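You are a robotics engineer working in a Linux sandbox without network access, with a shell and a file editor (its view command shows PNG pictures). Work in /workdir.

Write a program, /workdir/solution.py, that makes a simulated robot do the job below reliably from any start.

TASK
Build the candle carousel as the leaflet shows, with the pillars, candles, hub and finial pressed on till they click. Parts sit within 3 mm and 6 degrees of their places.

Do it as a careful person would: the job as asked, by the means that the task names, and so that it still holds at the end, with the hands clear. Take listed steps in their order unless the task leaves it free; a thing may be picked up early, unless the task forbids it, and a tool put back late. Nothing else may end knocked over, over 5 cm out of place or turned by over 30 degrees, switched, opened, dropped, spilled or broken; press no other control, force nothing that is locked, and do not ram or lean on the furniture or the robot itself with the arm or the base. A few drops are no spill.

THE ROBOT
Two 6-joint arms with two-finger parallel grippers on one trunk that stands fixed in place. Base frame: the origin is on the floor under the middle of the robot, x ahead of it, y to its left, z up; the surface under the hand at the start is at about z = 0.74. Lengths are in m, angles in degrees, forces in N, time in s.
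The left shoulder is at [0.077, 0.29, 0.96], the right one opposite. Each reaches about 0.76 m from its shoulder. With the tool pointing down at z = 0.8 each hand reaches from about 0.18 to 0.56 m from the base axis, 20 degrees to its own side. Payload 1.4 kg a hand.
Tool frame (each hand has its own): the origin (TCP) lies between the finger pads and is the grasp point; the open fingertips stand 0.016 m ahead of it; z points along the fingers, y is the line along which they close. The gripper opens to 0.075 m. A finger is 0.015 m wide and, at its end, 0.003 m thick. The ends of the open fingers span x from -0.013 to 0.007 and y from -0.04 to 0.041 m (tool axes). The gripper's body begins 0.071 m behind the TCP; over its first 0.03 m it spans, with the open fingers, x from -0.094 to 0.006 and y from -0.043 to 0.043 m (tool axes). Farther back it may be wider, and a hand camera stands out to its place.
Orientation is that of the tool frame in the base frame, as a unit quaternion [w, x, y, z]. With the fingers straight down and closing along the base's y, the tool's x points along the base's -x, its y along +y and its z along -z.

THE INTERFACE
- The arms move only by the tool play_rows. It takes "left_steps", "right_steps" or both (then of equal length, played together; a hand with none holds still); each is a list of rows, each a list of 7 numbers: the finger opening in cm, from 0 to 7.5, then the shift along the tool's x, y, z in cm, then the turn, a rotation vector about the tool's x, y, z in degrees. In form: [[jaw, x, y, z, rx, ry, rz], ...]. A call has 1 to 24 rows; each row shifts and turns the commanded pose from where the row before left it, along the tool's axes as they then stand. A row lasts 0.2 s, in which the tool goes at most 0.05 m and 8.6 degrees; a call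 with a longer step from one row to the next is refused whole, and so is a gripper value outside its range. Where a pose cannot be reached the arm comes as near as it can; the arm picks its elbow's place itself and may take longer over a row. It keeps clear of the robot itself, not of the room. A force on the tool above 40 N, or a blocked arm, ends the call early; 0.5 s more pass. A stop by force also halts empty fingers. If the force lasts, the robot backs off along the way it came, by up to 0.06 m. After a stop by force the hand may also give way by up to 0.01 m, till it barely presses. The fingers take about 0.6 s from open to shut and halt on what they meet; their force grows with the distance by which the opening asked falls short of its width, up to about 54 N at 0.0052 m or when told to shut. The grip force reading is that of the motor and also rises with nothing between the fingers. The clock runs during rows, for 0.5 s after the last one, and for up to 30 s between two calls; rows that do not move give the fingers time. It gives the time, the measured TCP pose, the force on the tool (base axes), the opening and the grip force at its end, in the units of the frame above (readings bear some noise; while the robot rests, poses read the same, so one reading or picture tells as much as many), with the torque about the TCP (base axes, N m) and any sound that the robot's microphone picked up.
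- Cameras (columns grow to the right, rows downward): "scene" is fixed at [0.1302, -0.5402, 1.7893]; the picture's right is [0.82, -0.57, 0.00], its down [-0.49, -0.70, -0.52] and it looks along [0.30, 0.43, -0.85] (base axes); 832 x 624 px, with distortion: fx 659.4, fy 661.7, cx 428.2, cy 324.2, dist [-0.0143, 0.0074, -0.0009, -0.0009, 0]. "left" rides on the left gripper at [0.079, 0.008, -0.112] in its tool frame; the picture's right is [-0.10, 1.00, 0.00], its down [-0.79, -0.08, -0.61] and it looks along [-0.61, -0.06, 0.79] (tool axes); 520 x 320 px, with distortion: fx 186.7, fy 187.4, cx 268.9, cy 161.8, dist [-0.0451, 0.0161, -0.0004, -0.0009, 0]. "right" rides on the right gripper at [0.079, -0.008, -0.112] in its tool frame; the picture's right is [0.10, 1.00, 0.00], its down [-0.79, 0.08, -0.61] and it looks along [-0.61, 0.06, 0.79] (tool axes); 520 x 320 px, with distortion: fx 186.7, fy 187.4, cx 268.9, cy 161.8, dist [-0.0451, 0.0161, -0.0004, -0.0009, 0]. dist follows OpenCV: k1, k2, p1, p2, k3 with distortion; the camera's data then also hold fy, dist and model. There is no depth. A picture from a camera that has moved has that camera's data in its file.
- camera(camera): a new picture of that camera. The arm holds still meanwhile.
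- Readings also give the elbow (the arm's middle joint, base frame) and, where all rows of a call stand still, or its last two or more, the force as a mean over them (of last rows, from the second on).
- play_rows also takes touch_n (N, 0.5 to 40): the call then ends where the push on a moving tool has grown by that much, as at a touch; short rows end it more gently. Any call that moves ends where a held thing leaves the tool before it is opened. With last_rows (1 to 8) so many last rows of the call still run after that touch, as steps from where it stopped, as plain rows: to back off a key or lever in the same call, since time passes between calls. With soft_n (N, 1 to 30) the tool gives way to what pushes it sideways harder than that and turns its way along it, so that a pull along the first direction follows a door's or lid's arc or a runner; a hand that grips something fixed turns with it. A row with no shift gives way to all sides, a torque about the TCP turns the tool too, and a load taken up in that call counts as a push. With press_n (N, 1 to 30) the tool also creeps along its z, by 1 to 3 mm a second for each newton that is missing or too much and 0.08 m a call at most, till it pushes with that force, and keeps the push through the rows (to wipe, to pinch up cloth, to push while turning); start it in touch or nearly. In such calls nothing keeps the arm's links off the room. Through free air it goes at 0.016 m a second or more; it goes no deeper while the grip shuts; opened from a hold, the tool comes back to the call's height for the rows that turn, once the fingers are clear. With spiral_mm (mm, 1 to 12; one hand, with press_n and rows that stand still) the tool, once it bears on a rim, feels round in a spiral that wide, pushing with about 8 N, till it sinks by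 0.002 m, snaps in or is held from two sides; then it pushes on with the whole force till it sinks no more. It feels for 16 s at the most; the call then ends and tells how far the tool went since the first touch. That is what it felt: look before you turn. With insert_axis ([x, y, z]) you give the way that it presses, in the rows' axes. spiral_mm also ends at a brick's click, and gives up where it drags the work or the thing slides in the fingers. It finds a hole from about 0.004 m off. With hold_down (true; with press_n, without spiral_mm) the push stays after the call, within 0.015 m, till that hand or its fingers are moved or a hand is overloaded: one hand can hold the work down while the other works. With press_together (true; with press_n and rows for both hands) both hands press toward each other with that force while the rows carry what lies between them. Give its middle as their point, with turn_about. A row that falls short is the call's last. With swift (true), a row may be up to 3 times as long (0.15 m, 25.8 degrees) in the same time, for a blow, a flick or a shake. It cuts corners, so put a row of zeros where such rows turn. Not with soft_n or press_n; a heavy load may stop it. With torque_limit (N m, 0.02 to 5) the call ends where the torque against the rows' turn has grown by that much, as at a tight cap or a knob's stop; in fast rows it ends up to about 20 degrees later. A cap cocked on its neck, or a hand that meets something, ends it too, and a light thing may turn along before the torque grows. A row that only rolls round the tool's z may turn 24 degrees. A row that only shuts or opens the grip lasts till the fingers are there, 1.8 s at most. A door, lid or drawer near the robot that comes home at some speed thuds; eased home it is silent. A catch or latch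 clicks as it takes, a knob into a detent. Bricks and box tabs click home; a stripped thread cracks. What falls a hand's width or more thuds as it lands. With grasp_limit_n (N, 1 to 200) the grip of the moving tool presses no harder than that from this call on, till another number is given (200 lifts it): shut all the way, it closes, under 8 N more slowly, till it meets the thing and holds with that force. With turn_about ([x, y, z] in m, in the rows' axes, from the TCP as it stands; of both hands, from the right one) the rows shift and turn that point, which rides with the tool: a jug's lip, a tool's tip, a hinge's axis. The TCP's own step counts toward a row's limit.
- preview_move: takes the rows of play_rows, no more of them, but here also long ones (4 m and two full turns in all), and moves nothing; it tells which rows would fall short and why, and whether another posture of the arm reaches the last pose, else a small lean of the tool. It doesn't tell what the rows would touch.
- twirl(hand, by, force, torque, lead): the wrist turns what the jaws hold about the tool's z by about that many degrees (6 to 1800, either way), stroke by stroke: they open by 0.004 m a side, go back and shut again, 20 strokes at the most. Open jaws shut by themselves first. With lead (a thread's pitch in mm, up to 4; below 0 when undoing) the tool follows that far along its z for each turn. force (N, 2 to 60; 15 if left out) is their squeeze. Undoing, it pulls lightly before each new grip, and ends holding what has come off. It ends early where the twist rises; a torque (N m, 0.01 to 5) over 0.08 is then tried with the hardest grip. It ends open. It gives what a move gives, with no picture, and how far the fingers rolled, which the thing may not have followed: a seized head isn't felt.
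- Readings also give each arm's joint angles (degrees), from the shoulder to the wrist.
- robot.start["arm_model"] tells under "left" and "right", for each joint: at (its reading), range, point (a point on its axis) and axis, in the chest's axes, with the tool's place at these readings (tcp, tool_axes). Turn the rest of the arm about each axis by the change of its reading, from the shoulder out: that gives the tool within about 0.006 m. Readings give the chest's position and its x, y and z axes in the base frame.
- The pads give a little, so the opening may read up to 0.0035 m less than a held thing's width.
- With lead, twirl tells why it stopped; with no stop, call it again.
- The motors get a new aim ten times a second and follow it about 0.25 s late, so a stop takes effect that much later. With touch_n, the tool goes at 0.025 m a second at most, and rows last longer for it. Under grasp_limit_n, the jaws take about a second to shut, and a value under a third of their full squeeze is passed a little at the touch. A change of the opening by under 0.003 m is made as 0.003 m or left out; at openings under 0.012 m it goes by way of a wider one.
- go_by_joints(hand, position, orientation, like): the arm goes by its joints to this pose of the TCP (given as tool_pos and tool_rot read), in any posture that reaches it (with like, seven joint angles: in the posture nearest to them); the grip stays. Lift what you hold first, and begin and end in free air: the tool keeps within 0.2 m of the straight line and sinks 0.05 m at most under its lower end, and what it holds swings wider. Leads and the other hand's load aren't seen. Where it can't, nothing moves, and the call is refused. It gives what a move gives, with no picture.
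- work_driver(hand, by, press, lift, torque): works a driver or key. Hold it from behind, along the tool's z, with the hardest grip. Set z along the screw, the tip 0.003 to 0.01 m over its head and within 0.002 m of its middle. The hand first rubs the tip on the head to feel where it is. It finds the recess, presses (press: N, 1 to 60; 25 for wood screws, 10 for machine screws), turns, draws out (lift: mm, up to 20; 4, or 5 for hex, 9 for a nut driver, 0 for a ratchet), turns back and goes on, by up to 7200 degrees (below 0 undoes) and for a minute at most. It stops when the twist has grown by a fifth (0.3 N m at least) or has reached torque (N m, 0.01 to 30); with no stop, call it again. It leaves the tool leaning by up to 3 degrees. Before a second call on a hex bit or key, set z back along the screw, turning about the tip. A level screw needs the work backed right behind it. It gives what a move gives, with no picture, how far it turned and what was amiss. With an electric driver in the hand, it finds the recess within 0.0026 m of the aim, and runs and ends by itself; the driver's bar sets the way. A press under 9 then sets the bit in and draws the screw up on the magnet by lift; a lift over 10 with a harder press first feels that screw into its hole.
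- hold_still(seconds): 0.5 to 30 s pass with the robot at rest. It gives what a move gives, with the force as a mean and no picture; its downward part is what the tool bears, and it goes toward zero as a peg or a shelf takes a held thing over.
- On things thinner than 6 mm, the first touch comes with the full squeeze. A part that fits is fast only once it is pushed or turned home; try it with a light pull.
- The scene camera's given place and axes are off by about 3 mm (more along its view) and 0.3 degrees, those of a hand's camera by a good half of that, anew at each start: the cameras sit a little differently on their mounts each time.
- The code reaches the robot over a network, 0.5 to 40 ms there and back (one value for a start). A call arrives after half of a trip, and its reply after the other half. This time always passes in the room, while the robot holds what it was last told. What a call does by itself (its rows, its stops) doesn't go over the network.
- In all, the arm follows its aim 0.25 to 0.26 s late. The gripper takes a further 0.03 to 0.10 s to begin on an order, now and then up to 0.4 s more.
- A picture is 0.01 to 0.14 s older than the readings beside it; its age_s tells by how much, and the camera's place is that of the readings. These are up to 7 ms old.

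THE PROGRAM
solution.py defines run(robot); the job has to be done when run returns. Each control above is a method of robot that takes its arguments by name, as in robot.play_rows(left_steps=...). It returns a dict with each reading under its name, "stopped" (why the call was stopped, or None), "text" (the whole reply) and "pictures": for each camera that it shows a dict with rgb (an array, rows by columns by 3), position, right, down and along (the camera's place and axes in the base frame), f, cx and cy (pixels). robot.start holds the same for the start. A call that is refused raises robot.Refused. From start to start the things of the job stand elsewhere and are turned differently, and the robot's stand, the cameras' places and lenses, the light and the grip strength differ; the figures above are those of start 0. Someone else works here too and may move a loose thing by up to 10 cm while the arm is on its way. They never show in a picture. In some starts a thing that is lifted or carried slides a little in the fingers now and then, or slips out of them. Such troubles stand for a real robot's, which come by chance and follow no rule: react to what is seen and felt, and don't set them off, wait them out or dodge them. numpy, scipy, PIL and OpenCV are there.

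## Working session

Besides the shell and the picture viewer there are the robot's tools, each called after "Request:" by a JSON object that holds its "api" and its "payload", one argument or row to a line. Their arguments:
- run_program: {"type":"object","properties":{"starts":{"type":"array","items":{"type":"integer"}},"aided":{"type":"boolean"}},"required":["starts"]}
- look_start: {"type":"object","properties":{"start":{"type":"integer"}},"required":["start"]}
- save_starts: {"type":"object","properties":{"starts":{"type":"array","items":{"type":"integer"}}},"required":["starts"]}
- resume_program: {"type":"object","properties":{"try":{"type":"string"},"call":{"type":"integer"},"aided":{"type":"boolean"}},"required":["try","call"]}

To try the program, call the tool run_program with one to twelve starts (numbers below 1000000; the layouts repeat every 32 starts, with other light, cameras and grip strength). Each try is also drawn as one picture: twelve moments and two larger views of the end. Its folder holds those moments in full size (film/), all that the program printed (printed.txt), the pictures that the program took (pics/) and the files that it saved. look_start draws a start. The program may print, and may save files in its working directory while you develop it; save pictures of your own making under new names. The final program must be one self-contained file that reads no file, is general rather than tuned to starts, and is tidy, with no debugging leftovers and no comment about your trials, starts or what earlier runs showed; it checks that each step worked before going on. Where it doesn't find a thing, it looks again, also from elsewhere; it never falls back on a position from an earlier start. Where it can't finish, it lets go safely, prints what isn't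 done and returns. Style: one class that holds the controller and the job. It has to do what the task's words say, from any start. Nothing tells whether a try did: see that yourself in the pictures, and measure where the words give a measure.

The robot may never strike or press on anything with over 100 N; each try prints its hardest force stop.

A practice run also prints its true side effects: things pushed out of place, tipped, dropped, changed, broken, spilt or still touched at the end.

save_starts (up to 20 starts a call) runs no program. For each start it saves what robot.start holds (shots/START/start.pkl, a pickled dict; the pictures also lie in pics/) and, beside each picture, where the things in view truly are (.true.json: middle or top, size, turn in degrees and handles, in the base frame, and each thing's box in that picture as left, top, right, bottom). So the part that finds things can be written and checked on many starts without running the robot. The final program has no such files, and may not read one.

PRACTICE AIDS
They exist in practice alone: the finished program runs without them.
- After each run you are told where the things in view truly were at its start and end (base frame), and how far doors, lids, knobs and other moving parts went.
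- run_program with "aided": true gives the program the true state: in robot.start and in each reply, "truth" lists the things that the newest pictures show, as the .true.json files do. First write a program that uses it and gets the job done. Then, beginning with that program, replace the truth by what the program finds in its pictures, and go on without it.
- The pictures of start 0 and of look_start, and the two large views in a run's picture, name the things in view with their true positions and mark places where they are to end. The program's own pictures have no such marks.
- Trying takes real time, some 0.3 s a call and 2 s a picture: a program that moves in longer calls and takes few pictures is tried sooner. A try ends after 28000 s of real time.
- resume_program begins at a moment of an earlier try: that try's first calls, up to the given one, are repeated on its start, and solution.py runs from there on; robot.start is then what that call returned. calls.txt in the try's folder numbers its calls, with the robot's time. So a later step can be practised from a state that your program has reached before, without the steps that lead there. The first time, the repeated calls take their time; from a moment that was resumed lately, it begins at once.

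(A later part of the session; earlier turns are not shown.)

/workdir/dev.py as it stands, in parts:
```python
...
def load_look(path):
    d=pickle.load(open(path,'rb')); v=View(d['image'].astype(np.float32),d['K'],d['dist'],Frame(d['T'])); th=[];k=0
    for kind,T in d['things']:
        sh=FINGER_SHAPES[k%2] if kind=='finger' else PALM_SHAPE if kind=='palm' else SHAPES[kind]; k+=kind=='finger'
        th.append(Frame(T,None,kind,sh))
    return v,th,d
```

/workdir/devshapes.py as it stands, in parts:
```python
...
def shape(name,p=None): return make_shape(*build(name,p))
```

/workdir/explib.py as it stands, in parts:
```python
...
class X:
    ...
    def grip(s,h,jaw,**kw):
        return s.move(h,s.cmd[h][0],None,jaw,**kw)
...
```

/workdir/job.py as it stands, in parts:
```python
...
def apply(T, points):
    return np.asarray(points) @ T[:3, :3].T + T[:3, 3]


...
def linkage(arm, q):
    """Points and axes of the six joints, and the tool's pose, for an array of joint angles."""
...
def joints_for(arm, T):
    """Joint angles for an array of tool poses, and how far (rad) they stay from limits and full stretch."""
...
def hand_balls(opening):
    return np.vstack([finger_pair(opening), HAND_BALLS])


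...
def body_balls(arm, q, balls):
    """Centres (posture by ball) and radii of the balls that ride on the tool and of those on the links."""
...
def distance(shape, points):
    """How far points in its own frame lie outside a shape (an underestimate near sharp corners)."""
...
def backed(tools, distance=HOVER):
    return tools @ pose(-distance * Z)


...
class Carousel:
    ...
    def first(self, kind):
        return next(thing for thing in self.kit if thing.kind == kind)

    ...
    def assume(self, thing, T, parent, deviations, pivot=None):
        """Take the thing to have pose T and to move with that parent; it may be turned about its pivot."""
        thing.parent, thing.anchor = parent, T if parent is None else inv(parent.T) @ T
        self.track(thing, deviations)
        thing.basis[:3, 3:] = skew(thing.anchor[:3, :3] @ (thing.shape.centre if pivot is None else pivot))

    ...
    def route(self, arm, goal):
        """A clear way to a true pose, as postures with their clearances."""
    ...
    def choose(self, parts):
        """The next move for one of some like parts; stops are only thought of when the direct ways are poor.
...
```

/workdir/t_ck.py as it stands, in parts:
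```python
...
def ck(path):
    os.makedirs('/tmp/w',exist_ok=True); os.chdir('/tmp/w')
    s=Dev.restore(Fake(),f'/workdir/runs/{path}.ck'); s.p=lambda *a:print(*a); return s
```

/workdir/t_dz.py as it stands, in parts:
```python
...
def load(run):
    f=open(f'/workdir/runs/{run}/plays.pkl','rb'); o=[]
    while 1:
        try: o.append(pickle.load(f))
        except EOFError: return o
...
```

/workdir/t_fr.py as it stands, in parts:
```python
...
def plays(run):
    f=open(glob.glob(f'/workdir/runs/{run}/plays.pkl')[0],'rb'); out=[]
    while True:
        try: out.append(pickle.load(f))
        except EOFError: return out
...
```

```bash
cd /workdir; export OMP_NUM_THREADS=1; grep -v "CHECKPOINT" runs/052_start69/log.txt | cut -c1-200 | grep "turn\|HELD\|play\|TROUBLE" | head -50; echo; grep -v "CHECKPOINT" runs/052_start73/log.txt | cut -c1-200 | grep "turn\|HELD\|play\|TROUBLE" | head -16; grep -n "HOVER" src/e*.py | head -3; sed -n 1,80p src/e_body.py
```

```text
[0]    SIGHT turntable 0.70 new [ 339.3 -441.9  740. ] False 
[20] LOOK 2 scene moved [-0.5  0.1  0.1 -0.  -0.   0. ] 2.27s rack 0.34/139 turn 0.00/48 bloc 0.00/17 vane 0.02/56
[20]    DOUBT turntable 0.00/48 -0.03 0.68 [ 339.  -441.8  740. ]
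[46] LOOK 7 right moved [ 0.8 -0.9 -4.  -0.8  1.2 -1.1] 3.23s turn 0.45/31 fing 0.53/102
[46]    DOUBT turntable 0.45/31 0.04 0.25 [ 339.  -441.8  740. ]
[57] LOOK 9 right moved [-0.2 -0.3 -0.5  0.3  0.2  0.2] 3.39s turn 0.43/149 fing 0.50/102
[57]    DOUBT turntable 0.43/149 0.14 1.00 [ 338.4 -441.7  740.1]
[63] LOOK 10 right moved [-0.1  1.9 -0.2  0.7  0.3  0.1] 1.05s turn 0.00/28 fing 0.39/111
[63]    DOUBT turntable 0.00/28 0.02 0.07 [ 338.4 -441.7  740.1]
[67]    STEP turntable
[67] LOOK 11 scene moved [ 0.8 -0.1  0.1  0.   0.   0. ] 3.36s rack 0.43/100 bloc 0.00/17 vane 0.04/68 turn 0.09/51
[67]    DOUBT turntable 0.09/51 -0.05 0.71 [ 338.5 -441.7  740.1]
[67] LOOK 12 scene moved [ 0.2 -0.1 -0.   0.   0.   0. ] 3.48s rack 0.45/100 turn 0.06/51 bloc 0.00/17
[67]    DOUBT turntable 0.06/51 -0.04 0.69 [ 338.5 -441.8  740.1]
[101] LOOK 17 scene moved [ 0.3 -0.1 -0.1  0.   0.   0. ] 3.43s rack 0.44/98 turn 0.06/53 bloc 0.00/17
[101]    DOUBT turntable 0.06/53 -0.02 0.69 [ 338.5 -441.7  740.1]
[107]    STEP turntable
[107] LOOK 19 scene moved [ 0.2 -0.3 -0.2  0.   0.   0. ] 3.92s rack 0.43/99 turn 0.05/53 bloc 0.00/17
[107]    DOUBT turntable 0.05/53 -0.04 0.68 [ 338.5 -441.7  740.1]
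[107] LOOK 20 scene moved [ 0.1 -0.1 -0.1  0.   0.   0. ] 2.93s rack 0.45/96 turn 0.08/54 bloc 0.00/21
[107]    DOUBT turntable 0.08/54 -0.05 0.68 [ 338.6 -441.7  740.1]
[107]    MOVE turntable right cost 0.6 from [ 338.6 -441.7  740.1] to base [453.6 -11.3 744.4] grip [  0.   0. 100.] [-0.5  0.  -0.9]    [0. 1. 0.]
[125] LOOK 21 right moved [ 2.4  1.5  0.1  1.  -0.6 -0.1] 1.33s cand 0.14/29 turn 0.43/154
[125]    DOUBT turntable 0.43/154 0.11 0.91 [ 338.  -441.3  740.2]
[125]    confirm turntable 0.43/154 True [-0.6  0.4  0.1] [0.2 0.1 0.9]
[127] LOOK 22 right moved [ 0.2  0.2 -0.2  0.1 -0.1 -0.1] 1.60s turn 0.41/153 cand 0.05/28
[131]    TROUBLE the jaws missed the turntable
[131]    STEP turntable
[131]    SEARCH turntable [ 337.7 -441.2  740. ] right
[135]    SEARCH turntable [ 338.6 -408.6  740. ] right
[135]    SEARCH turntable [422.1 503.3 740. ] left
[141]    SEARCH turntable [ 263.4 -403.1  740. ] right
[146]    SEARCH turntable [ 327.2 -427.2  740. ] right
[146]    SEARCH turntable [678.3 468.4 740. ] left
[154]    SEARCH turntable [ 265.8 -417.8  740. ] right
[159]    SEARCH turntable [ 445.6 -581.8  740. ] right
[159]    SIGHT turntable 0.64 new [ 341.3 -443.2  739.8] False 
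[159]    STEP turntable
[159]    MOVE turntable right cost 0.6 from [ 341.7 -442.8  739.8] to base [453.6 -11.3 744.4] grip [  0.   0. 100.] [-0.5  0.  -0.9]    [0. 1. 0.]
[168] LOOK 33 right moved [-0.7 -0.7  0.4  0.1  0.1  0.2] 1.59s turn 0.20/142 fing 0.45/92
[168]    DOUBT turntable 0.20/142 0.16 0.90 [ 341.2 -442.4  739.7]
[168]    confirm turntable 0.20/142 True [-0.5  0.4 -0. ] [0.6 0.7 0.3]
[172] LOOK 34 right moved [ 0.9  0.5  0.   0.  -0.2  0.2] 2.39s turn 0.19/128 fing 0.43/92
[178]    TROUBLE the jaws missed the turntable
[178]    STEP turntable
[178]    SIGHT turntable 0.70 new [ 343.3 -446.8  740.3] False 
[178]    MOVE turntable right cost 0.6 from [ 343.3 -446.9  740.5] to base [453.6 -11.3 744.4] grip [  0.   0. 100.] [-0.5  0.  -0.9]    [0. 1. 0.]
[191] LOOK 36 right moved [ 0.2  0.8 -0.1  0.3 -0.   0. ] 2.51s turn 0.37/156
[191]    DOUBT turntable 0.37/156 0.14 0.92 [ 342.3 -447.1  744.7]
[191]    confirm turntable 0.37/156 True [-1.  -0.2  4.2] [0.1 0.  0.5]

[0]    SIGHT turntable 0.92 new [ 413.5 -466.5  740. ] False 
[71]    STEP turntable
[71]    MOVE turntable right cost 1.1 from [ 413.6 -466.3  739.6] to base [513.4  37.3 744.3] grip [  0.   0. 100.] [-0.5  0.  -0.9]    [0. 1. 0.]
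[86] LOOK 13 right moved [-0.3 -1.4  0.6 -0.1 -0.1 -0.2] 0.81s turn 0.07/147
[86]    DOUBT turntable 0.07/147 0.35 0.92 [ 413.6 -466.3  739.5]
[86]    confirm turntable 0.07/147 True [-0. -0. -0.] [0. 0. 0.]
[89] LOOK 14 right moved [-0.   1.3 -0.3  0.2 -0.   0.3] 1.28s bloc 0.54/28 turn 0.03/161
[94]    TROUBLE the jaws missed the turntable
[94]    STEP turntable
[94]    SIGHT turntable 0.85 new [ 421.9 -463.3  741.2] False 
[94]    MOVE turntable right cost 1.2 from [ 421.8 -463.3  741.3] to base [513.4  37.3 744.3] grip [  0.   0. 165.] [ 0.6  0.  -0.8]    [0. 1. 0.]
[109]    DOUBT turntable 0.84/220 0.47 0.57 [ 421.4 -463.7  741.4]
[109]    SIGHT turntable 0.86 was 0.84 [ 421.3 -463.8  741.4] False [-0.1 -0.1 -0. ]
[109]    confirm turntable 0.84/220 True [-0.4 -0.3  0.1] [-0.1  0.3  0.3]
[115] LOOK 19 right moved [-0.1  0.2 -0.6 -0.   0.2  0. ] 1.36s leaf 0.50/108 turn 0.84/208
[120] LOOK 20 right moved [ 2.8 -0.2 -0.4  0.  -0.5 -0.1] 1.92s turn 0.92/225
src/e2_grips.py:7:HOVER, GENTLE = 40 * MM, 10
src/e2_grips.py:95:def backed(tools, distance=HOVER):
from d2_detect import *
# ---------------------------------------------------------------- the robot's body and its clearance

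# Sections of a finger in mm: z, the range of x, and how far its faces lie outside the jaw's gap.
FINGER = np.array([(16, -6.3, 3.8, 0, 3.3), (-5, -22.4, 3, 0, 7.3), (-53.5, -76, 7.8, 4.9, 21), (-72, -90, 8, 5, 23)])
TRUNK = make_shape([cone for y in (-300, 300) for cone in lathe([(858, 50), (990, 50)], DARK, (60, y))],
                   [box(-100, 173, -444, 444, 804, 858, DARK)], 100)
FAR = 0.04      # a clearance that counts as free


def finger_shape(sign):
    rings = [[(x0, sign * inner, z), (x1, sign * inner, z), (x1, sign * outer, z), (x0, sign * outer, z)]
             for z, x0, x1, inner, outer in FINGER]
    return make_shape([], [(np.array(b + a), DARK) for a, b in zip(rings, rings[1:])], 2)


def finger_balls():
    """Balls (x, y, z, radius) that fill the finger on the +y side of a shut gripper."""
    balls = []
    for z in (14.3, 10, 5, -1, -8, -17, -28, -42, -60):
        x0, x1, inner, outer = (np.interp(-z, -FINGER[:, 0], column) for column in FINGER.T[1:])
        radius = (outer - inner) / 2
        count = round((x1 - x0) / (2 * radius + 3)) + 1
        balls += [(x, inner + radius, z, radius) for x in np.linspace(x0 + radius, x1 - radius, count)]
    return np.array(balls + [(-84, 14, -66, 16)]) * MM


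FINGER_SHAPES = [finger_shape(1), finger_shape(-1)]
PALM_SHAPE = make_shape([], [box(-94, 6, -43, 43, -100, -64, DARK)], 4)
FINGER_BALLS = finger_balls()
HAND_BALLS = np.array([(x, y, -84, 22) for x in (-82, -57, -32, -8) for y in (-33, -11, 11, 33)]
                      + [(-44, 0, z, 36) for z in (-115, -145, -175)]
                      + [(x, 0, -122, 14) for x in (0, 20, 40, 60)] + [(85, 0, -120, 27)]) * MM


def finger_pair(opening):
    finger = FINGER_BALLS + [0, opening / 2, 0, 0]
    return np.vstack([finger, finger * [1, -1, 1, 1]])


def hand_balls(opening):
    return np.vstack([finger_pair(opening), HAND_BALLS])


def load_balls(load):
    """Balls on the edges of a held thing, in tool axes."""
    points = outline_points(load.shape, X)[0]
    points = points[np.unique((points / (7 * MM)).round(), axis=0, return_index=True)[1]]
    return np.c_[apply(load.local, points), np.full(len(points), 2 * MM)]


def body_balls(arm, q, balls):
    """Centres (posture by ball) and radii of the balls that ride on the tool and of those on the links."""
    points, axes, T = linkage(arm, q)
    shoulder, elbow, knuckle, centre = (points[:, k] for k in (1, 2, 3, 4))
    links = [(elbow + share * (shoulder - elbow), 55) for share in (0, 0.3)]
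    links += [(knuckle + share * (elbow - knuckle), 50) for share in (0, 0.25, 0.5, 0.75)]
    motor = -0.055 * SIDE[arm.name] * axes[:, 4]
    links += [(centre + motor, 42), ((centre + knuckle) / 2 + motor, 42)]
    riding = balls[:, :3] @ T[:, :3, :3].transpose(0, 2, 1) + T[:, None, :3, 3]
    return (np.concatenate([riding, np.stack([p for p, _ in links], 1)], 1),
            np.r_[balls[:, 3], [r * MM for _, r in links]])


def distance(shape, points):
    """How far points in its own frame lie outside a shape (an underestimate near sharp corners)."""
    best = np.full(len(points), np.inf)
    radial = {}
    for x, y, z0, z1, r0, r1, material in shape.cones:
        if material != HOLE:
            if (x, y) not in radial:
                radial[x, y] = np.hypot(points[:, 0] - x, points[:, 1] - y)
            level = np.clip(points[:, 2], z0, z1)
            out, over = radial[x, y] - r0 - (r1 - r0) * (level - z0) / (z1 - z0), np.abs(points[:, 2] - level)
            best = np.minimum(best, np.where(over > 0, np.hypot(np.maximum(out, 0), over), np.maximum(out, level - z1)))
    for planes in shape.planes[shape.hull_material != HOLE]:
        best = np.minimum(best, (points @ planes[:, :3].T + planes[:, 3]).max(1))
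    return best
```

```bash
cd /workdir; export OMP_NUM_THREADS=1; for f in runs/05[0-7]*/log.txt; do grep -m1 -A12 "MOVE turntable" $f | grep "MOVE turn\|confirm" | head -2 | sed 's/.*MOVE turntable//; s/to base.*grip//; s/.*confirm turntable//' | tr '\n' ' ' | cut -c1-170; echo " ${f:5:14}"; done | grep -v "^ 0" | sort -k11 | awk '{$1=$1};1' | cut -c1-190; ls runs/057_start101/*.ck; cat t_ck.py; sed -n 103,146p src/e_body.py
```

```text
left cost 1.5 from [ 412.6 -299.6 741.5] [ 0. 0. 100.] [ 0.9 0. -0.3] [0. 1. 0.] 0.79/335 True [-0.2 0.3 1.8] [ 0.1 -0.2 -0. ]
left cost 1.3 from [ 349.2 -340.2 740.9] [ 0. 0. 100.] [ 0.9 0. -0.3] [0. 1. 0.] 0.83/299 True [ 0. -0.1 0. ] [-0. -0. -0.]
right cost 1.6 from [ 457.1 -485.8 740.5] [ 0. 0. 100.] [ 0.9 0. -0.5] [0. 1. 0.] 0.83/278 True [0.1 0. 0. ] [-0. -0.1 -0. ]
right cost 1.1 from [ 413.6 -466.3 739.6] [ 0. 0. 100.] [-0.5 0. -0.9] [0. 1. 0.] 0.07/147 True [-0. -0. -0.] [0. 0. 0.]
right cost 0.6 from [ 338.6 -441.7 740.1] [ 0. 0. 100.] [-0.5 0. -0.9] [0. 1. 0.] 0.43/154 True [-0.6 0.4 0.1] [0.2 0.1 0.9]
right cost 0.7 from [ 320. -434.6 741.1] [ 0. 0. 100.] [-0.5 0. -0.9] [0. 1. 0.] 0.58/102 True [ 0. -0.2 -0.2] [-0. 0. 0.]
right cost 0.7 from [ 260.8 -350.3 740.9] [ 0. 0. 100.] [-0.5 0. -0.9] [0. 1. 0.] 0.65/157 True [-0.1 0.2 0.1] [ 0.1 0.1 -0.1]
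right cost 1.0 from [ 449.2 -477.6 740.1] [ 0. 0. 100.] [-0.5 0. -0.9] [0. 1. 0.] 0.72/140 True [ 0.1 -0.1 -0. ] [ 0.1 0.1 -0.3]
right cost 0.5 from [ 246. -509.8 739.2] [ 0. 0. 100.] [-0.5 0. -0.9] [0. 1. 0.] 0.85/156 True [ 0.2 -0.3 -0.1] [-0.1 -0.1 -0. ]
right cost 0.7 from [ 267.4 -341.5 741.2] [ 0. 0. 100.] [-0.5 0. -0.9] [0. 1. 0.] 0.86/149 True [-0. 0. 0.] [-0. -0. 0.]
right cost 1.1 from [ 414.6 -469.2 739.4] [ 0. 0. 100.] [-0.5 0. -0.9] [0. 1. 0.] 0.86/159 True [-0.1 0. 0. ] [-0. 0. 0.]
right cost 0.6 from [ 302.1 -419.9 740.7] [ 0. 0. 100.] [-0.5 0. -0.9] [0. 1. 0.] 0.87/144 True [-0.1 0.1 -0. ] [0.1 0.1 0. ]
right cost 0.5 from [ 238.4 -532.2 739.8] [ 0. 0. 100.] [-0.5 0. -0.9] [0. 1. 0.] 0.88/133 True [-0.1 0.2 0.2] [0. 0. 0.]
right cost 0.7 from [ 307.5 -469.2 741.1] [ 0. 0. 100.] [-0.5 0. -0.9] [0. 1. 0.] 0.88/155 True [-0.1 -0.2 -0.1] [-0.1 0.1 -0.1]
right cost 0.7 from [ 304.1 -420.5 741.1] [ 0. 0. 100.] [-0.5 0. -0.9] [0. 1. 0.] 0.88/156 True [ 0.1 -0. -0. ] [-0.1 0. -0. ]
right cost 0.7 from [ 325. -437.6 740.9] [ 0. 0. 100.] [-0.5 0. -0.9] [0. 1. 0.] 0.89/151 True [-0.1 0.2 0.1] [ 0.1 0.1 -0.1]
right cost 1.1 from [ 413.8 -466.3 739.4] [ 0. 0. 100.] [-0.5 0. -0.9] [0. 1. 0.] 0.89/156 True [-0.1 0. 0.1] [-0. 0. -0.]
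right cost 1.1 from [ 413. -467.6 739.6] [ 0. 0. 100.] [-0.5 0. -0.9] [0. 1. 0.] 0.90/156 True [-0.2 0.4 0.3] [0.1 0.1 0. ]
right cost 1.1 from [ 327.2 -456.5 740.8] [ 0. 0. 100.] [-0.5 0. -0.9] [0. 1. 0.] 0.90/160 True [-0.1 0.2 0.1] [ 0.2 0.1 -0.1]
right cost 0.7 from [ 298.9 -526.2 741.1] [ 0. 0. 100.] [-0.5 0. -0.9] [0. 1. 0.] 0.90/165 True [-0.2 0.1 -0.1] [ 0.1 0.1 -0.1]
right cost 1.1 from [ 413.6 -466.1 739.7] [ 0. 0. 100.] [-0.5 0. -0.9] [0. 1. 0.] 0.91/158 True [-0.1 0. 0.1] [0. 0. 0.]
right cost 1.4 from [ 385.8 -368.7 740.9] [ 0. 0. 123.] [ 0.8 0. -0.6] [0. 1. 0.] 0.07/244 True [ 1.4 0.3 -1.1] [ 1.4 14. -0.2]
right cost 1.5 from [ 453.7 -379.1 741.1] [ 0. 0. 123.] [ 0.8 0. -0.6] [0. 1. 0.] 0.82/246 True [ 0.1 -0.2 -0.1] [-0.1 -0.1 -0. ]
right cost 1.5 from [ 453.7 -378.9 740.9] [ 0. 0. 123.] [ 0.8 0. -0.6] [0. 1. 0.] 0.85/249 True [-0.1 -0.2 -0.1] [-0.1 0. -0. ]
right cost 1.5 from [ 455.2 -376. 740.8] [ 0. 0. 123.] [ 0.8 0. -0.6] [0. 1. 0.] 0.87/278 True [-0. -0.2 -0.2] [-0.1 0.1 -0.2]
right cost 1.3 from [ 433.1 -437. 741.4] [ 0. 0. 165.] [ 0.6 0. -0.8] [0. 1. 0.] 0.65/204 True [0.1 0.1 0.6] [ 0. -0.1 -0. ]
right cost 1.3 from [ 433.1 -437.2 740.9] [ 0. 0. 165.] [ 0.6 0. -0.8] [0. 1. 0.] 0.68/222 True [0. 0.3 1.3] [ 0. -0.1 0.1]
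right cost 1.3 from [ 401.8 -495.4 739.7] [ 0. 0. 165.] [ 0.6 0. -0.8] [0. 1. 0.] 0.84/236 True [ 0.1 -0.1 0.1] [-0. -0. 0.]
right cost 1.3 from [ 434.9 -477.5 741.2] [ 0. 0. 165.] [ 0.6 0. -0.8] [0. 1. 0.] 0.85/184 True [-0. -0. 0.2] [-0.2 0. 0. ]
right cost 1.1 from [ 382.3 -438.7 740.9] [ 0. 0. 165.] [ 0.6 0. -0.8] [0. 1. 0.] 0.85/188 True [0. 0. 0.] [-0. -0. -0.]
right cost 1.3 from [ 485.3 -419. 742.1] [ 0. 0. 165.] [ 0.6 0. -0.8] [0. 1. 0.] 0.85/228 True [0.1 0.5 0.7] [ 0. -0.1 0. ]
right cost 1.3 from [ 435.6 -463.6 741.1] [ 0. 0. 165.] [ 0.6 0. -0.8] [0. 1. 0.] 0.86/186 True [-0. -0.1 -0. ] [-0.1 0. 0.1]
right cost 1.0 from [ 352.1 -406.6 740.7] [ 0. 0. 165.] [ 0.6 0. -0.8] [0. 1. 0.] 0.90/195 True [ 0. 0. -0.] [-0. -0. -0.]
right cost 1.3 from [ 401.9 -495.4 739.5] [ 0. 0. 165.] [ 0.6 0. -0.8] [0. 1. 0.] 0.91/238 True [ 0.1 -0.1 -0. ] [-0. -0. 0.]
right cost 1.3 from [ 353.6 -375. 740.5] [ 0. 0. 165.] [ 0.6 0. -0.8] [0. 1. 0.] 0.93/193 True [-0. -0.1 -0.1] [ 0. 0.1 -0. ]
right cost 1.4 from [ 392.5 -436.5 740.7] [ 0. 0. 165.] [ 0.6 0. -0.8] [0. 1. 0.] 0.94/208 True [-0.1 0.2 0.2] [ 0.1 0.1 -0.2]
right cost 0.6 from [ 329.2 -490. 741. ] [ 0. 0. 100.] [-0.5 0. -0.9] [0. 1. 0.] 0.66/157 True [-0.3 0. 0.1] [0. 0.1 0.2]
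right cost 0.6 from [ 385.1 -388.6 741. ] [ 0. 0. 100.] [-0.5 0. -0.9] [0. 1. 0.] 0.67/147 True [ 0. 0. -0.] [-0.5 -1.1 2.7]
right cost 0.6 from [ 257.6 -402.3 741. ] [ 0. 0. 100.] [-0.5 0. -0.9] [0. 1. 0.] 0.80/151 True [-0.1 -0.4 -0.1] [-0.1 0.1 -0.1]
right cost 0.6 from [ 259. -402.7 741. ] [ 0. 0. 100.] [-0.5 0. -0.9] [0. 1. 0.] 0.80/161 True [-0. -0.2 -0.1] [ 0. -0. -0.]
right cost 0.6 from [ 257.7 -401.7 741. ] [ 0. 0. 100.] [-0.5 0. -0.9] [0. 1. 0.] 0.81/151 True [-0.1 -0.4 -0.1] [-0. -0. -0.1]
right cost 1.5 from [ 455.1 -376.1 741. ] [ 0. 0. 123.] [ 0.8 0. -0.6] [0. 1. 0.] 0.72/255 True [-0. -0.1 -0.1] [-0. 0. -0.]
right cost 1.5 from [ 455. -376.2 741. ] [ 0. 0. 123.] [ 0.8 0. -0.6] [0. 1. 0.] 0.87/244 True [ 0.1 -0.1 -0.1] [-0.1 -0. -0.1]
left cost 0.9 from [ 331.9 -270.5 741. ] [ 0. 0. 123.] [ 0.8 0. -0.6] [0. 1. 0.] 0.89/302 True [0.2 0.1 0.3] [ 0. -0.1 -0.1]
right cost 1.3 from [ 434.9 -477.3 741. ] [ 0. 0. 165.] [ 0.6 0. -0.8] [0. 1. 0.] 0.84/184 True [-0.1 -0.1 0.1] [-0.1 0.1 0. ]
right cost 1.3 from [ 432.8 -436.8 742. ] [ 0. 0. 165.] [ 0.6 0. -0.8] [0. 1. 0.] 0.86/221 True [0.1 0.2 0.5] [ 0.1 -0.1 -0.1]
runs/057_start101/c0.ck
runs/057_start101/c112.ck
runs/057_start101/c25.ck
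runs/057_start101/c40.ck
runs/057_start101/c64.ck
"""load a checkpoint offline: from t_ck import *; s=ck('043_start9/c893')"""
from dev import *
class Fake:
    start=None; Refused=Exception
def ck(path):
    os.makedirs('/tmp/w',exist_ok=True); os.chdir('/tmp/w')
    s=Dev.restore(Fake(),f'/workdir/runs/{path}.ck'); s.p=lambda *a:print(*a); return s


def stride_for(room):
    return np.clip(0.008 + 0.9 * room, 0.01, 0.042)


def posture_path(arm, corners):
    """Postures along straight lines in joint space, and a length in which the tool's turn counts too."""
    q = np.vstack([corners[0]] + [np.linspace(a, b, math.ceil(np.abs((b - a) * LEVERS).sum() / 0.025) + 2)[1:]
                                  for a, b in zip(corners, corners[1:])])
    T = linkage(arm, q)[2]
    turns = np.linalg.norm(np.diff(T[:, :3, :3], axis=0), axis=(1, 2)) / math.sqrt(2)
    steps = np.maximum(np.linalg.norm(np.diff(T[:, :3, 3], axis=0), axis=1), 0.3 * turns)
    return q, np.r_[0, np.cumsum(np.maximum(steps, 0.2 * np.abs(np.diff(q, axis=0)).max(1)) + 1e-6)]


LEVERS = np.array([0.5, 0.4, 0.35, 0.2, 0.15, 0.1])


def via_postures(arm, start, goal, rng):
    """Batches of ever more roundabout choices of postures to pass between two poses."""
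    def within_reach(*tools):
        q, slack = joints_for(arm, np.array(tools))
        return [list(q)] if slack.min() > 3 * DEG else []

    def lifted(T, height, back):
        return raised(T, height) @ pose(-back * Z)

    plans = [[]]
    for top in (0, 0.87, 0.95, 1.02):
        for back in (0, 0.06):
            plans += within_reach(*(lifted(T, max(0.03, top - T[2, 3] - back), back) for T in (start, goal)))
    yield plans
    ends = joints_for(arm, np.array([start, goal]))[0]
    for _ in range(8):
        plans = []
        for _ in range(40):
            aside = [pose(polar(*rng.uniform(0, (0.14 * rng.integers(2), 6.3, 0.02)))) @ T for T in (start, goal)]
            out, back = (sum(within_reach(T) + within_reach(lifted(T, *rng.uniform(0, (0.2, 0.1)))), []) for T in aside)
            middle = ends[0] + rng.random(6) * (ends[1] - ends[0]) + rng.normal(0, 12 * DEG, 6)
            middle[1:3] += rng.random() * (PARKED[1:3] - middle[1:3])
            middle = np.clip(middle, JOINT_RANGE[:, 0] + 8 * DEG, JOINT_RANGE[:, 1] - 8 * DEG)
            plans.append(out + [middle] * rng.integers(2) + back[::-1])
        yield plans
```

```bash
cd /workdir; export OMP_NUM_THREADS=1; cat > t_x.py <<'E'
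from t_ck import *
import sys
s=ck(sys.argv[1]); tt=s.first('turntable'); m=s.choose([tt]); arm=m.arm
print(m.cost,m.grip.point,m.grip.hold[:3,2], 'axis',tt.T[:3,2].round(2).tolist())
arm.jaw=JAWS['turntable']
q,trav,room=s.route(arm,backed(tt.T@m.hold))
balls=hand_balls(max(arm.jaw,arm.opening))
ce,ra=body_balls(arm,q,balls)
T=linkage(arm,q)[2]
top=apply(tt.T,np.array([0,0,0.2]))
for k in range(0,len(q),3):
    d=distance(tt.shape,apply(inv(tt.T),ce[k]))-ra; j=d.argmin()
    print(k,'trav %.0f room %.0f d %.0f'%(trav[k]/MM,room[k]/MM,d[j]/MM),'ball',(balls[j]/MM).round(0) if j<len(balls) else j-len(balls),'tcp',T[k,:3,3]/MM,'z',T[k,:3,2],'top in tool',apply(inv(T[k]),top)/MM, (q[k]/DEG).round(0))
E
python3 t_x.py 057_start101/c25 | tail -32; python3 - <<'E'
import pickle,numpy as np
np.set_printoptions(precision=1,suppress=True,linewidth=190)
f=open('/workdir/runs/057_start101/plays.pkl','rb')
try:
    while True:
        r=pickle.load(f)
        if 55<r[7]<80: print(r[7],r[0],r[2][:3,3]*1e3,r[3][:3,3]*1e3,r[4][:3,3]*1e3,r[5])
except EOFError: pass
E
```

```text
0.6658500487434897 [0.  0.  0.1] [-0.5  0.  -0.9] axis [0.38, -0.18, 0.91]
0 trav 0 room 40 d 264 ball [ 2. 39. 14.  2.] tcp [ 260.5 -583.6 1160.2] z [ 0.4 -0.6 -0.7] top in tool [178.8 177.1 157.4] [-55.  -5.  75.  65.  90.   0.]
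3 trav 53 room 40 d 234 ball [ 2. 39. 14.  2.] tcp [ 272.5 -581.8 1136.1] z [ 0.4 -0.5 -0.8] top in tool [126.5 186.9 150.7] [-51.  -2.  76.  65.  92.  -6.]
6 trav 107 room 40 d 206 ball [ 2. 39. 14.  2.] tcp [ 284.1 -578.3 1112.7] z [ 0.3 -0.5 -0.8] top in tool [ 76.6 186.7 141.4] [-48.   1.  78.  66.  93. -13.]
9 trav 162 room 40 d 179 ball [ 2. 39. 14.  2.] tcp [ 295.1 -573.3 1090.1] z [ 0.3 -0.4 -0.9] top in tool [ 31.1 177.2 129.8] [-45.   3.  79.  66.  95. -19.]
12 trav 218 room 40 d 155 ball [-2. 39. 14.  2.] tcp [ 305.6 -567.  1068.3] z [ 0.3 -0.4 -0.9] top in tool [ -8.  159.8 116.1] [-41.   6.  80.  67.  96. -26.]
15 trav 275 room 40 d 131 ball [-6. 39. 14.  2.] tcp [ 315.6 -559.6 1047.2] z [ 0.2 -0.3 -0.9] top in tool [-39.2 136.2 100.8] [-38.   9.  82.  67.  98. -32.]
18 trav 333 room 40 d 110 ball [-6. 39. 14.  2.] tcp [ 325.1 -551.  1026.9] z [ 0.2 -0.3 -0.9] top in tool [-61.6 108.6  84.2] [-35.  11.  83.  68.  99. -39.]
21 trav 392 room 40 d 91 ball [-6. 39. 14.  2.] tcp [ 334.  -541.5 1007.2] z [ 0.1 -0.3 -1. ] top in tool [-74.6  79.1  66.8] [-32.  14.  84.  68. 101. -46.]
24 trav 451 room 40 d 75 ball [-16.  41.  -1.   3.] tcp [ 342.3 -530.9  988.1] z [ 0.  -0.3 -1. ] top in tool [-78.2  50.1  49.1] [-28.  17.  86.  69. 102. -52.]
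27 trav 511 room 40 d 60 ball [-31.  43. -17.   5.] tcp [ 350.  -519.5  969.4] z [-0.  -0.2 -1. ] top in tool [-73.   23.7  31.6] [-25.  20.  87.  69. 104. -59.]
30 trav 571 room 40 d 52 ball [-31.  43. -17.   5.] tcp [ 356.9 -507.1  951.2] z [-0.1 -0.2 -1. ] top in tool [-60.    2.1  14.6] [-22.  22.  88.  69. 105. -65.]
33 trav 632 room 30 d 30 ball [-22. -42.  -8.   4.] tcp [ 362.9 -493.9  933.3] z [-0.2 -0.3 -1. ] top in tool [-41.  -13.2  -1.2] [-18.  25.  90.  70. 107. -72.]
36 trav 693 room 15 d 15 ball [-22. -42.  -8.   4.] tcp [ 367.9 -479.9  915.6] z [-0.2 -0.3 -0.9] top in tool [-17.7 -20.8 -15.6] [-15.  28.  91.  70. 108. -78.]
39 trav 754 room 18 d 18 ball [ -1. -43. -17.   5.] tcp [ 371.6 -465.1  898.2] z [-0.3 -0.3 -0.9] top in tool [  7.6 -20.  -28. ] [-12.  30.  92.  71. 110. -85.]
42 trav 816 room 29 d 29 ball [  1. -40.  10.   2.] tcp [ 373.9 -449.8  881. ] z [-0.3 -0.3 -0.9] top in tool [ 32.6 -10.7 -38.2] [ -9.  33.  93.  71. 111. -92.]
56.6 right [ 448.5 -392.9  985.9] [ 446.8 -392.1  986.6] [ 442.  -386.7  986.5] [-7.9, 3.0, -4.5]
60.0 right [ 261.5 -593.4 1170. ] [ 263.6 -593.8 1168. ] [ 260.5 -583.6 1160.2] [-1.2, 3.5, -6.2]
73.9 right [ 377.4 -442.4  868.6] [ 411.1 -465.5  922.5] [ 407.2 -461.9  922.4] [0.2, -1.2, 16.5]
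77.4 right [ 361.6 -454.2  832.6] [ 349.8 -444.3  812.7] [ 348.5 -443.2  814.8] [-0.1, 0.9, 0.9]
79.2 right [ 375.  -465.2  849.1] [ 361.  -454.9  823.8] [ 357.6 -452.5  825.4] [-6.1, 1.0, -0.2]
```

```bash
cd /workdir; export OMP_NUM_THREADS=1; awk -F'[][]' '$2>=148 && $2<=345' runs/057_start105/log.txt | grep -v "CHECKPOINT" | cut -c1-200 | head -70; python3 - <<'E'
import pickle,glob,numpy as np
np.set_printoptions(precision=1,suppress=True,linewidth=190)
out=[]
for p in sorted(glob.glob('/workdir/runs/05[2-7]*/plays.pkl')):
    f=open(p,'rb'); prev={}
    try:
        while True:
            r=pickle.load(f)
            if r[0] in prev and np.linalg.norm(r[3][:3,3]-prev[r[0]])>0.08: out.append((np.linalg.norm(r[2][:3,3]-r[3][:3,3])*1e3,p[14:-10],r[7],r[5]))
            prev[r[0]]=r[3][:3,3]
    except EOFError: pass
a=np.array([o[0] for o in out]); print(len(a),np.percentile(a,[50,90,99,99.7])); print(*sorted(out)[-10:],sep='\n')
E
```

```text
[148] LOOK 23 left moved [-4.5  0.3 -3.2 -0.9 -0.3 -0.5] 0.34s 
[148]    caught up [-0.8 -0.5 -0.1] [609.8 550.8 752.8] lead 7.4
[160]    gentle 9.7
[162]    shut 9.0 0.0 [-2.1 -0.5 -0.8]
[163] LOOK 24 left moved [-2.   0.9 -2.7 -0.2  0.1 -0. ] 0.24s vane 0.44/38
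[163]    load 0.44/38
[163]    SLID? 17 0.50/19 0.90/23
[163] LOOK 25 scene moved [ 0.1 -0.  -0.1  0.   0.  -0. ] 1.41s vane 0.50/80
[163]    DOUBT vane 0.50/80 0.34 1.00 [456.1 593.  752.2]
[175] LOOK 26 left moved [-1.2 -1.4 -1.8 -0.2  0.3  0. ] 0.58s vane 0.04/44 tray 0.00/87 vane 0.25/38 vane 0.12/129
[175]    load 0.25/38
[175]    SLID? 10 0.24/10 0.48/18
[175] LOOK 27 scene moved [-0.  -0.1 -0.1  0.  -0.   0. ] 1.80s vane 0.45/71
[182] LOOK 28 left moved [ 0.  -0.1  0.1  0.4  0.2 -0. ] 0.66s vane 0.04/68 tray 0.02/135 vane 0.02/103 vane 0.26/72
[182]    RELEASED vane 0.26/72 [-6.8  4.7  0.9] tilt 1.2
[182]    DOUBT tray 0.02/135 0.00 0.01 [468.2 337.9 740.1]
[182]    DOUBT vane 0.04/68 0.41 0.97 [396.2 416.3 764.6]
[182]    DOUBT vane 0.02/103 -0.91 1.00 [456.1 592.9 752.1]
[182]    STEP turntable
[182] LOOK 29 scene moved [ 0.  -0.1 -0.1  0.  -0.   0. ] 1.50s 
[182]    SIGHT vane 1.26 new [456.2 592.9 751.9] False 
[182]    SIGHT vane 1.11 new [351.1 512.4 752.4] False 
[182]    pick vane [0. 0. 0. 0. 0. 0.] 3 0 82
[182]    pick vane [28.1 -8.9  0.   0.  -0.  13.2] 3 72 72
[182]    CATCH [438.4 506.3 752.9] rate 2.1 cost 3.9 due 203.3 left [ 0.  -0.3  1. ] [-0.5 -0.8 -0.2]
[195] LOOK 31 left moved [-0.8  6.4  1.8  0.6 -0.   0.1] 0.27s 
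[195]    caught up [-0.7  0.   1.3] [404.5 501.5 754.1] lead 7.3
[204]    gentle 13.3
[206]    shut 9.1 0.0 [ 0.  -0.5  1.7]
[207] LOOK 32 left moved [-0.6  1.5  0.2 -0.  -0.1  0. ] 0.25s vane 0.65/71
[207]    load 0.65/71
[207] LOOK 33 scene moved [-0.  -0.  -0.1  0.  -0.   0. ] 1.26s 
[207]    DOUBT leaflet 0.59/444 0.59 0.78 [779.2 150.9 741. ]
[207]    TROUBLE there is no place for the vane
[207]    STEP turntable
[226] LOOK 34 left moved [ 0.8 -0.3 -0.  -0.1 -0.2 -0. ] 0.24s vane 0.48/75
[226]    load 0.48/75
[226]    SLID? 36 0.49/35 0.48/32
[226]    TROUBLE there is no place for the vane
[226]    STEP turntable
[239] LOOK 35 left moved [-0.1  0.4  0.3  0.   0.1 -0. ] 0.18s vane 0.41/75
[239]    load 0.41/75
[239]    SLID? 31 0.41/29 0.41/28
[239]    TROUBLE there is no place for the vane
[239]    STEP turntable
[250] LOOK 36 left moved [ 0.2  0.9  0.3  0.2 -0.   0.1] 0.37s vane 0.41/74
[250]    load 0.41/74
[250]    SLID? 31 0.40/28 0.41/29
[250]    TROUBLE there is no place for the vane
[250]    STEP turntable
[262] LOOK 37 left moved [ 0.2  0.3  0.5  0.1 -0.   0. ] 0.25s vane 0.43/71
[262]    load 0.43/71
[262]    SLID? 30 0.42/30 0.43/31
[262]    TROUBLE there is no place for the vane
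[262]    STEP turntable
[274]  play l 5 {'firm': True} at [431.3 521.9 945.8] w 9.1 left hand out of reach, approached as far as the arm can: row 5 (row 5: joint 4 at its end (1 is at the shoulder); short by 0.006 m and 0.0 
[274] LOOK 38 left moved [0.1 0.1 0.  0.1 0.  0.1] 0.30s vane 0.44/70
[274]    load 0.44/70
[274]    SLID? 31 0.44/31 0.39/28
[293] LOOK 39 left moved [ 0.1 -2.9  2.6 -1.8  0.3  0.4] 0.51s hub 0.39/80 tray 0.12/26 vane 0.57/72
[293]    load 0.57/72
[293] LOOK 40 scene moved [-0.3  0.2 -0.4 -0.  -0.  -0. ] 0.85s vane 0.15/53 tray 0.53/540
[293]    DOUBT tray 0.53/540 0.41 0.92 [468.1 337.8 740.1]
[293]    DOUBT vane 0.15/53 -0.02 1.00 [374.3 228.8 752.1]
[300] LOOK 41 left moved [ 0.4 -1.7  0.4 -0.3 -0.1 -0.2] 0.52s vane 0.13/100 tray 0.53/92
[300]    RELEASED vane 0.13/100 [-0.7 -8.7 -0.1] tilt 6.2
[300]    DOUBT tray 0.53/92 0.00 0.00 [468.1 337.9 740.1]
[300]    DOUBT hub 0.59/23 0.22 0.22 [318.8  35.5 739.9]
[300] LOOK 42 scene moved [-0.  -0.1 -0.1  0.  -0.   0. ] 0.86s vane 0.34/44 tray 0.52/506
[300]    DOUBT tray 0.52/506 0.31 0.86 [468.1 337.8 740.1]
1921 [ 3.   5.8 10.6 13.6]
(np.float64(12.678002604920719), '053_start41', 659.8, [6.8, 7.7, 2.1])
(np.float64(12.846137487418101), '052_start79', 129.4, [8.4, 9.3, -1.8])
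(np.float64(13.090526585308323), '057_start105', 352.0, [-2.4, -4.9, -1.2])
(np.float64(13.316845365894805), '053_start25', 670.9, [9.1, 8.3, 2.2])
(np.float64(14.558057605912255), '055_start16', 81.7, [6.6, 5.3, 0.8])
(np.float64(14.602640074538414), '053_start41', 1453.7, [10.6, 1.9, 1.0])
(np.float64(14.614098984947736), '053_start41', 94.0, [9.3, 13.3, -1.1])
(np.float64(25.222931772003047), '057_start101', 77.4, [-0.1, 0.9, 0.9])
(np.float64(29.257415505798694), '057_start101', 120.8, [-5.8, 1.1, 2.6])
(np.float64(67.6489425255907), '057_start101', 73.9, [0.2, -1.2, 16.5])
```

```bash
cd /workdir; export OMP_NUM_THREADS=1; python3 show.py 57.105 2 1.3 23 24 28 31 32 41 2>&1 | tail -3; sed -n 1,30p src/e2_grips.py; grep -n "def vane" -A14 src/b2_parts.py; grep -n '"vane"' src/b2_parts.py
```

```text
from e_body import *
# ---------------------------------------------------------------- ways to hold the parts, and their places

PITCHES = np.arange(-130, 131, 10) * DEG
WIDE, EMPTY, JAW_PLAY, PAD_GIVE = 75 * MM, 3 * MM, 14 * MM, 1.3 * MM
SQUARE = 10.3 * MM     # the widest reading of jaws that hold a vane's bar by its faces
HOVER, GENTLE = 40 * MM, 10
ROD_TOP, ROD_OVER_PEGS, YOKE_TOP = 197 * MM * Z, 45 * MM, 157 * MM
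KEYED = {kind: SYMMETRY[kind] for kind in ("vane", "yoke")}     # the other parts fit however they are spun


@dataclass(eq=False)
class Grip:
    """The tool's pose in the part's frame, the point between the pads, the part's width there, and a penalty.

    Jaws that shut a little askew on a part turn it, so that the grip becomes another. More askew they hold a
    bar by its edges, which only serves to move it about on the table. A pinch has an opening but no known width.
    """
    hold: np.ndarray
    point: np.ndarray
    width: float
    cost: float
    askew: bool = False
    becomes: "Grip" = None
    opening: float = None


def grips_at(point, width, depth, cost=0.0, heading=0.0, roll=0.0):
    """Grips at all pitches on a point (mm) that lies `depth` ahead of the TCP."""
    point = np.array(point) * MM
46:        "vane": make_shape([], [box(-3.3, 3.3, -3.3, 3.3, -12, 0, PALE), box(-4.5, 42.3, -4.9, 4.9, 0, 10.7, PALE),
```

View /workdir/v/m.png

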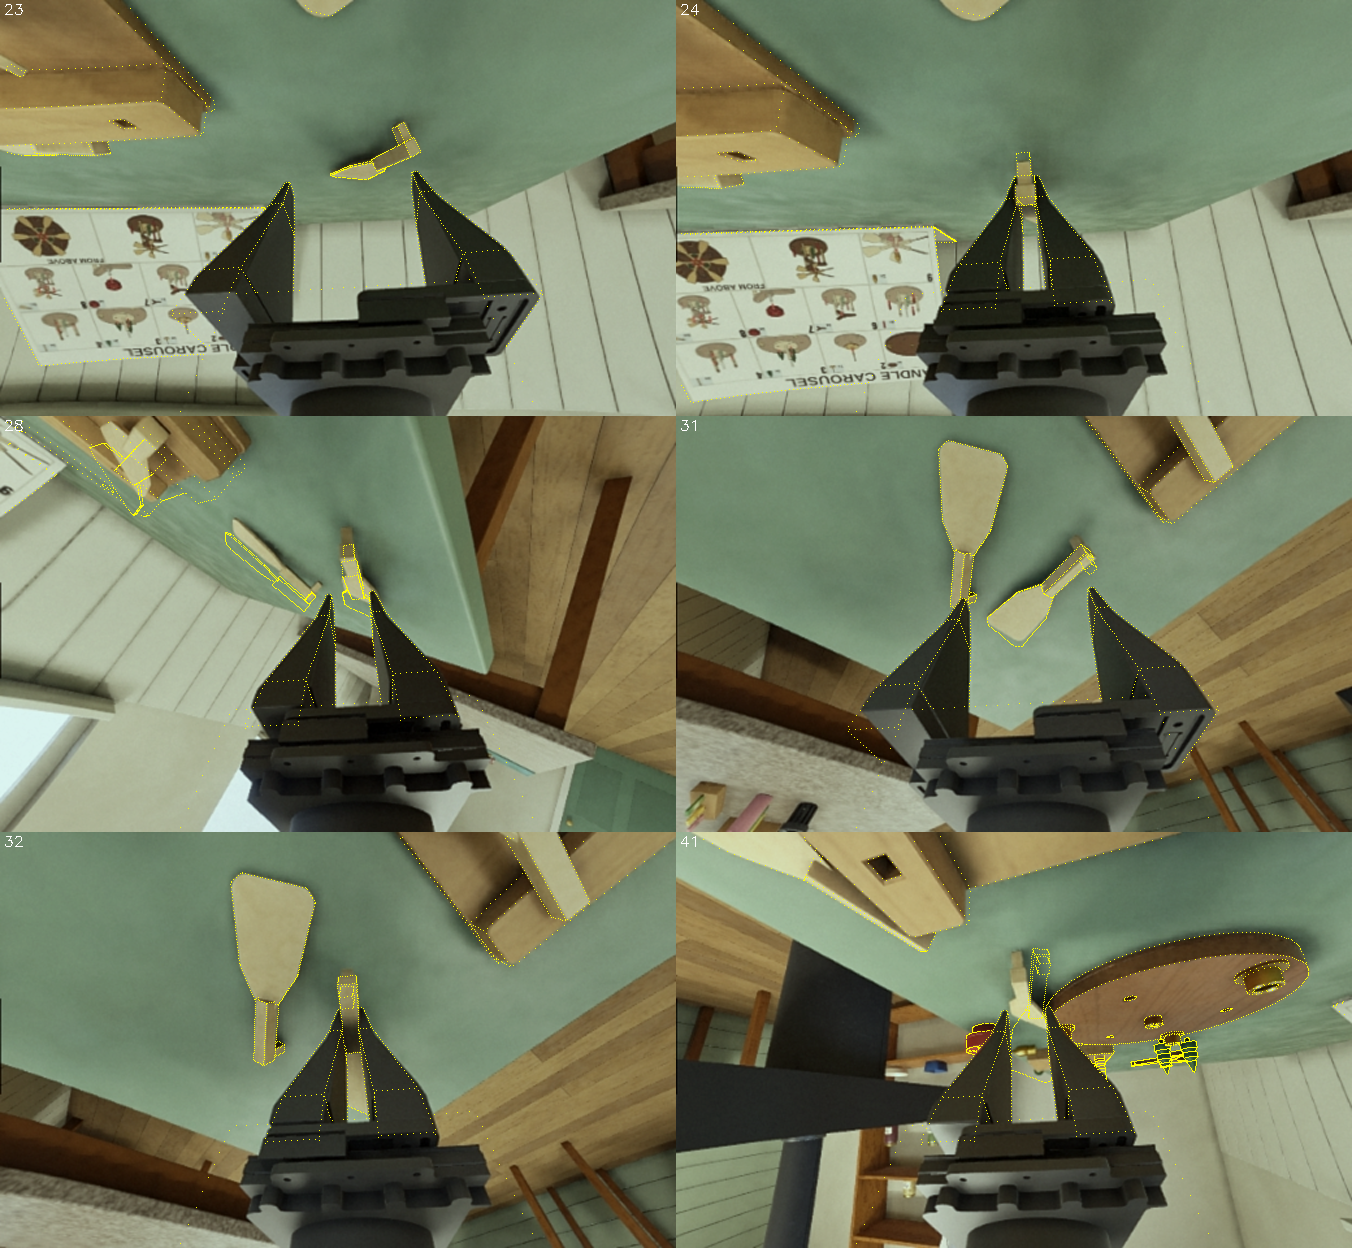

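```bash
cd /workdir; export OMP_NUM_THREADS=1; sed -n 262,286p src/i_job.py; cat > t_x.py <<'E'
from t_ck import *
import sys
s=ck('057_start101/c64'); tt=s.first('turntable'); arm=s.arms[1]
v,th,d=load_look('/workdir/runs/057_start101/looks/027.pkl'); v2,th2,d2=load_look('/workdir/runs/057_start101/looks/028.pkl')
H=d['hands'][1]; T=[t.T for t in th if t.kind=='turntable'][0]
arm.hand.anchor=H; arm.hand.error[:]=0; arm.joints=joints_for(arm,H[None])[0][0]; arm.opening=0.014; arm.jaw=0
s.assume(tt,T,arm.hand,IN_HAND); arm.load=tt
q,trav,room=s.route(arm,d2['hands'][1])
Ts=linkage(arm,q)[2]
for k in range(0,len(q),2): print(k,'trav %.0f room %.0f'%(trav[k]/MM,room[k]/MM),'tip',(Ts[k]@tt.local)[:3,3]/MM,'low %.0f'%(apply(Ts[k]@tt.local,tt.shape.edge_points)[:,2].min()/MM))
print(s.first('yoke').T[:3,3])
E
python3 t_x.py | tail -32; python3 show.py 57.101 2 1.3 26 27 28 29:tcp:300
```

```text
        if place.host is None:
            self.glide(arm, self.carrying(arm, raised(place.T, 4 * MM), near), 0.006)
            self.play(arm, line(arm.command, self.bear(arm, self.carrying(arm, place.T, near), 1), 0.003))
        else:
            for mouth in mouths:
                self.enter(arm, mouth, near, place.depth - 2.7 * MM, 12 if place in self.seats[arm.load.kind] else 6)
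            clicked = self.push_home(arm, place, near, place.forces)
        self.release(arm, place, clicked)

    def lift(self, arm, sure):
        """Raise the load off the table. Unless the jaws' gap has made sure what it is, a picture has to."""
        part, start = arm.load, arm.hand.T
        self.glide(arm, raised(start, HOVER if sure else HOVER / 2), 0.008)
        for eye in (arm, None):
            view = self.picture(eye)
            self.check_load(arm, view)
            share, count = agreement(view.cache["found"], part)
            if sure or (shows(view, part, 0.35) if eye else share > 0.6 and count > 20):
                return
        self.glide(arm, raised(start, -6 * MM), 0.005)
        self.let_go(arm, arm.opening + JAW_PLAY)
        self.lose(part)
        raise Trouble(f"the jaws do not seem to hold the {part.kind}")

    def draw_out(self, arm, holder):
0 trav 0 room 22 tip [ 569.7 -430.7  765.1] low 764
2 trav 15 room 30 tip [ 570.1 -430.8  780. ] low 779
4 trav 30 room 40 tip [ 569.7 -430.7  795.1] low 794
6 trav 54 room 40 tip [ 571.  -405.4  796.8] low 795
8 trav 78 room 40 tip [ 571.2 -380.1  798.4] low 797
10 trav 102 room 40 tip [ 570.6 -355.   800.1] low 799
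12 trav 126 room 39 tip [ 569.  -330.   801.7] low 800
14 trav 150 room 40 tip [ 566.5 -305.3  803.3] low 802
16 trav 173 room 40 tip [ 563.2 -280.9  804.9] low 804
18 trav 196 room 40 tip [ 558.9 -256.7  806.4] low 805
20 trav 219 room 40 tip [ 553.9 -232.9  808.1] low 807
22 trav 242 room 40 tip [ 548.  -209.4  809.7] low 809
24 trav 265 room 40 tip [ 541.3 -186.4  811.3] low 811
26 trav 287 room 40 tip [ 533.9 -163.7  813. ] low 812
28 trav 310 room 40 tip [ 525.6 -141.5  814.8] low 814
30 trav 332 room 40 tip [ 516.7 -119.8  816.6] low 816
32 trav 354 room 40 tip [507.  -98.6 818.5] low 818
34 trav 376 room 40 tip [496.7 -77.9 820.5] low 820
36 trav 397 room 40 tip [485.7 -57.8 822.5] low 822
38 trav 418 room 40 tip [474.1 -38.2 824.7] low 825
40 trav 440 room 40 tip [461.8 -19.3 827.1] low 827
42 trav 458 room 40 tip [455.7  -9.9 820.7] low 821
44 trav 473 room 39 tip [455.7  -9.9 805.7] low 806
[ 0.6 -0.3  0.7]
```

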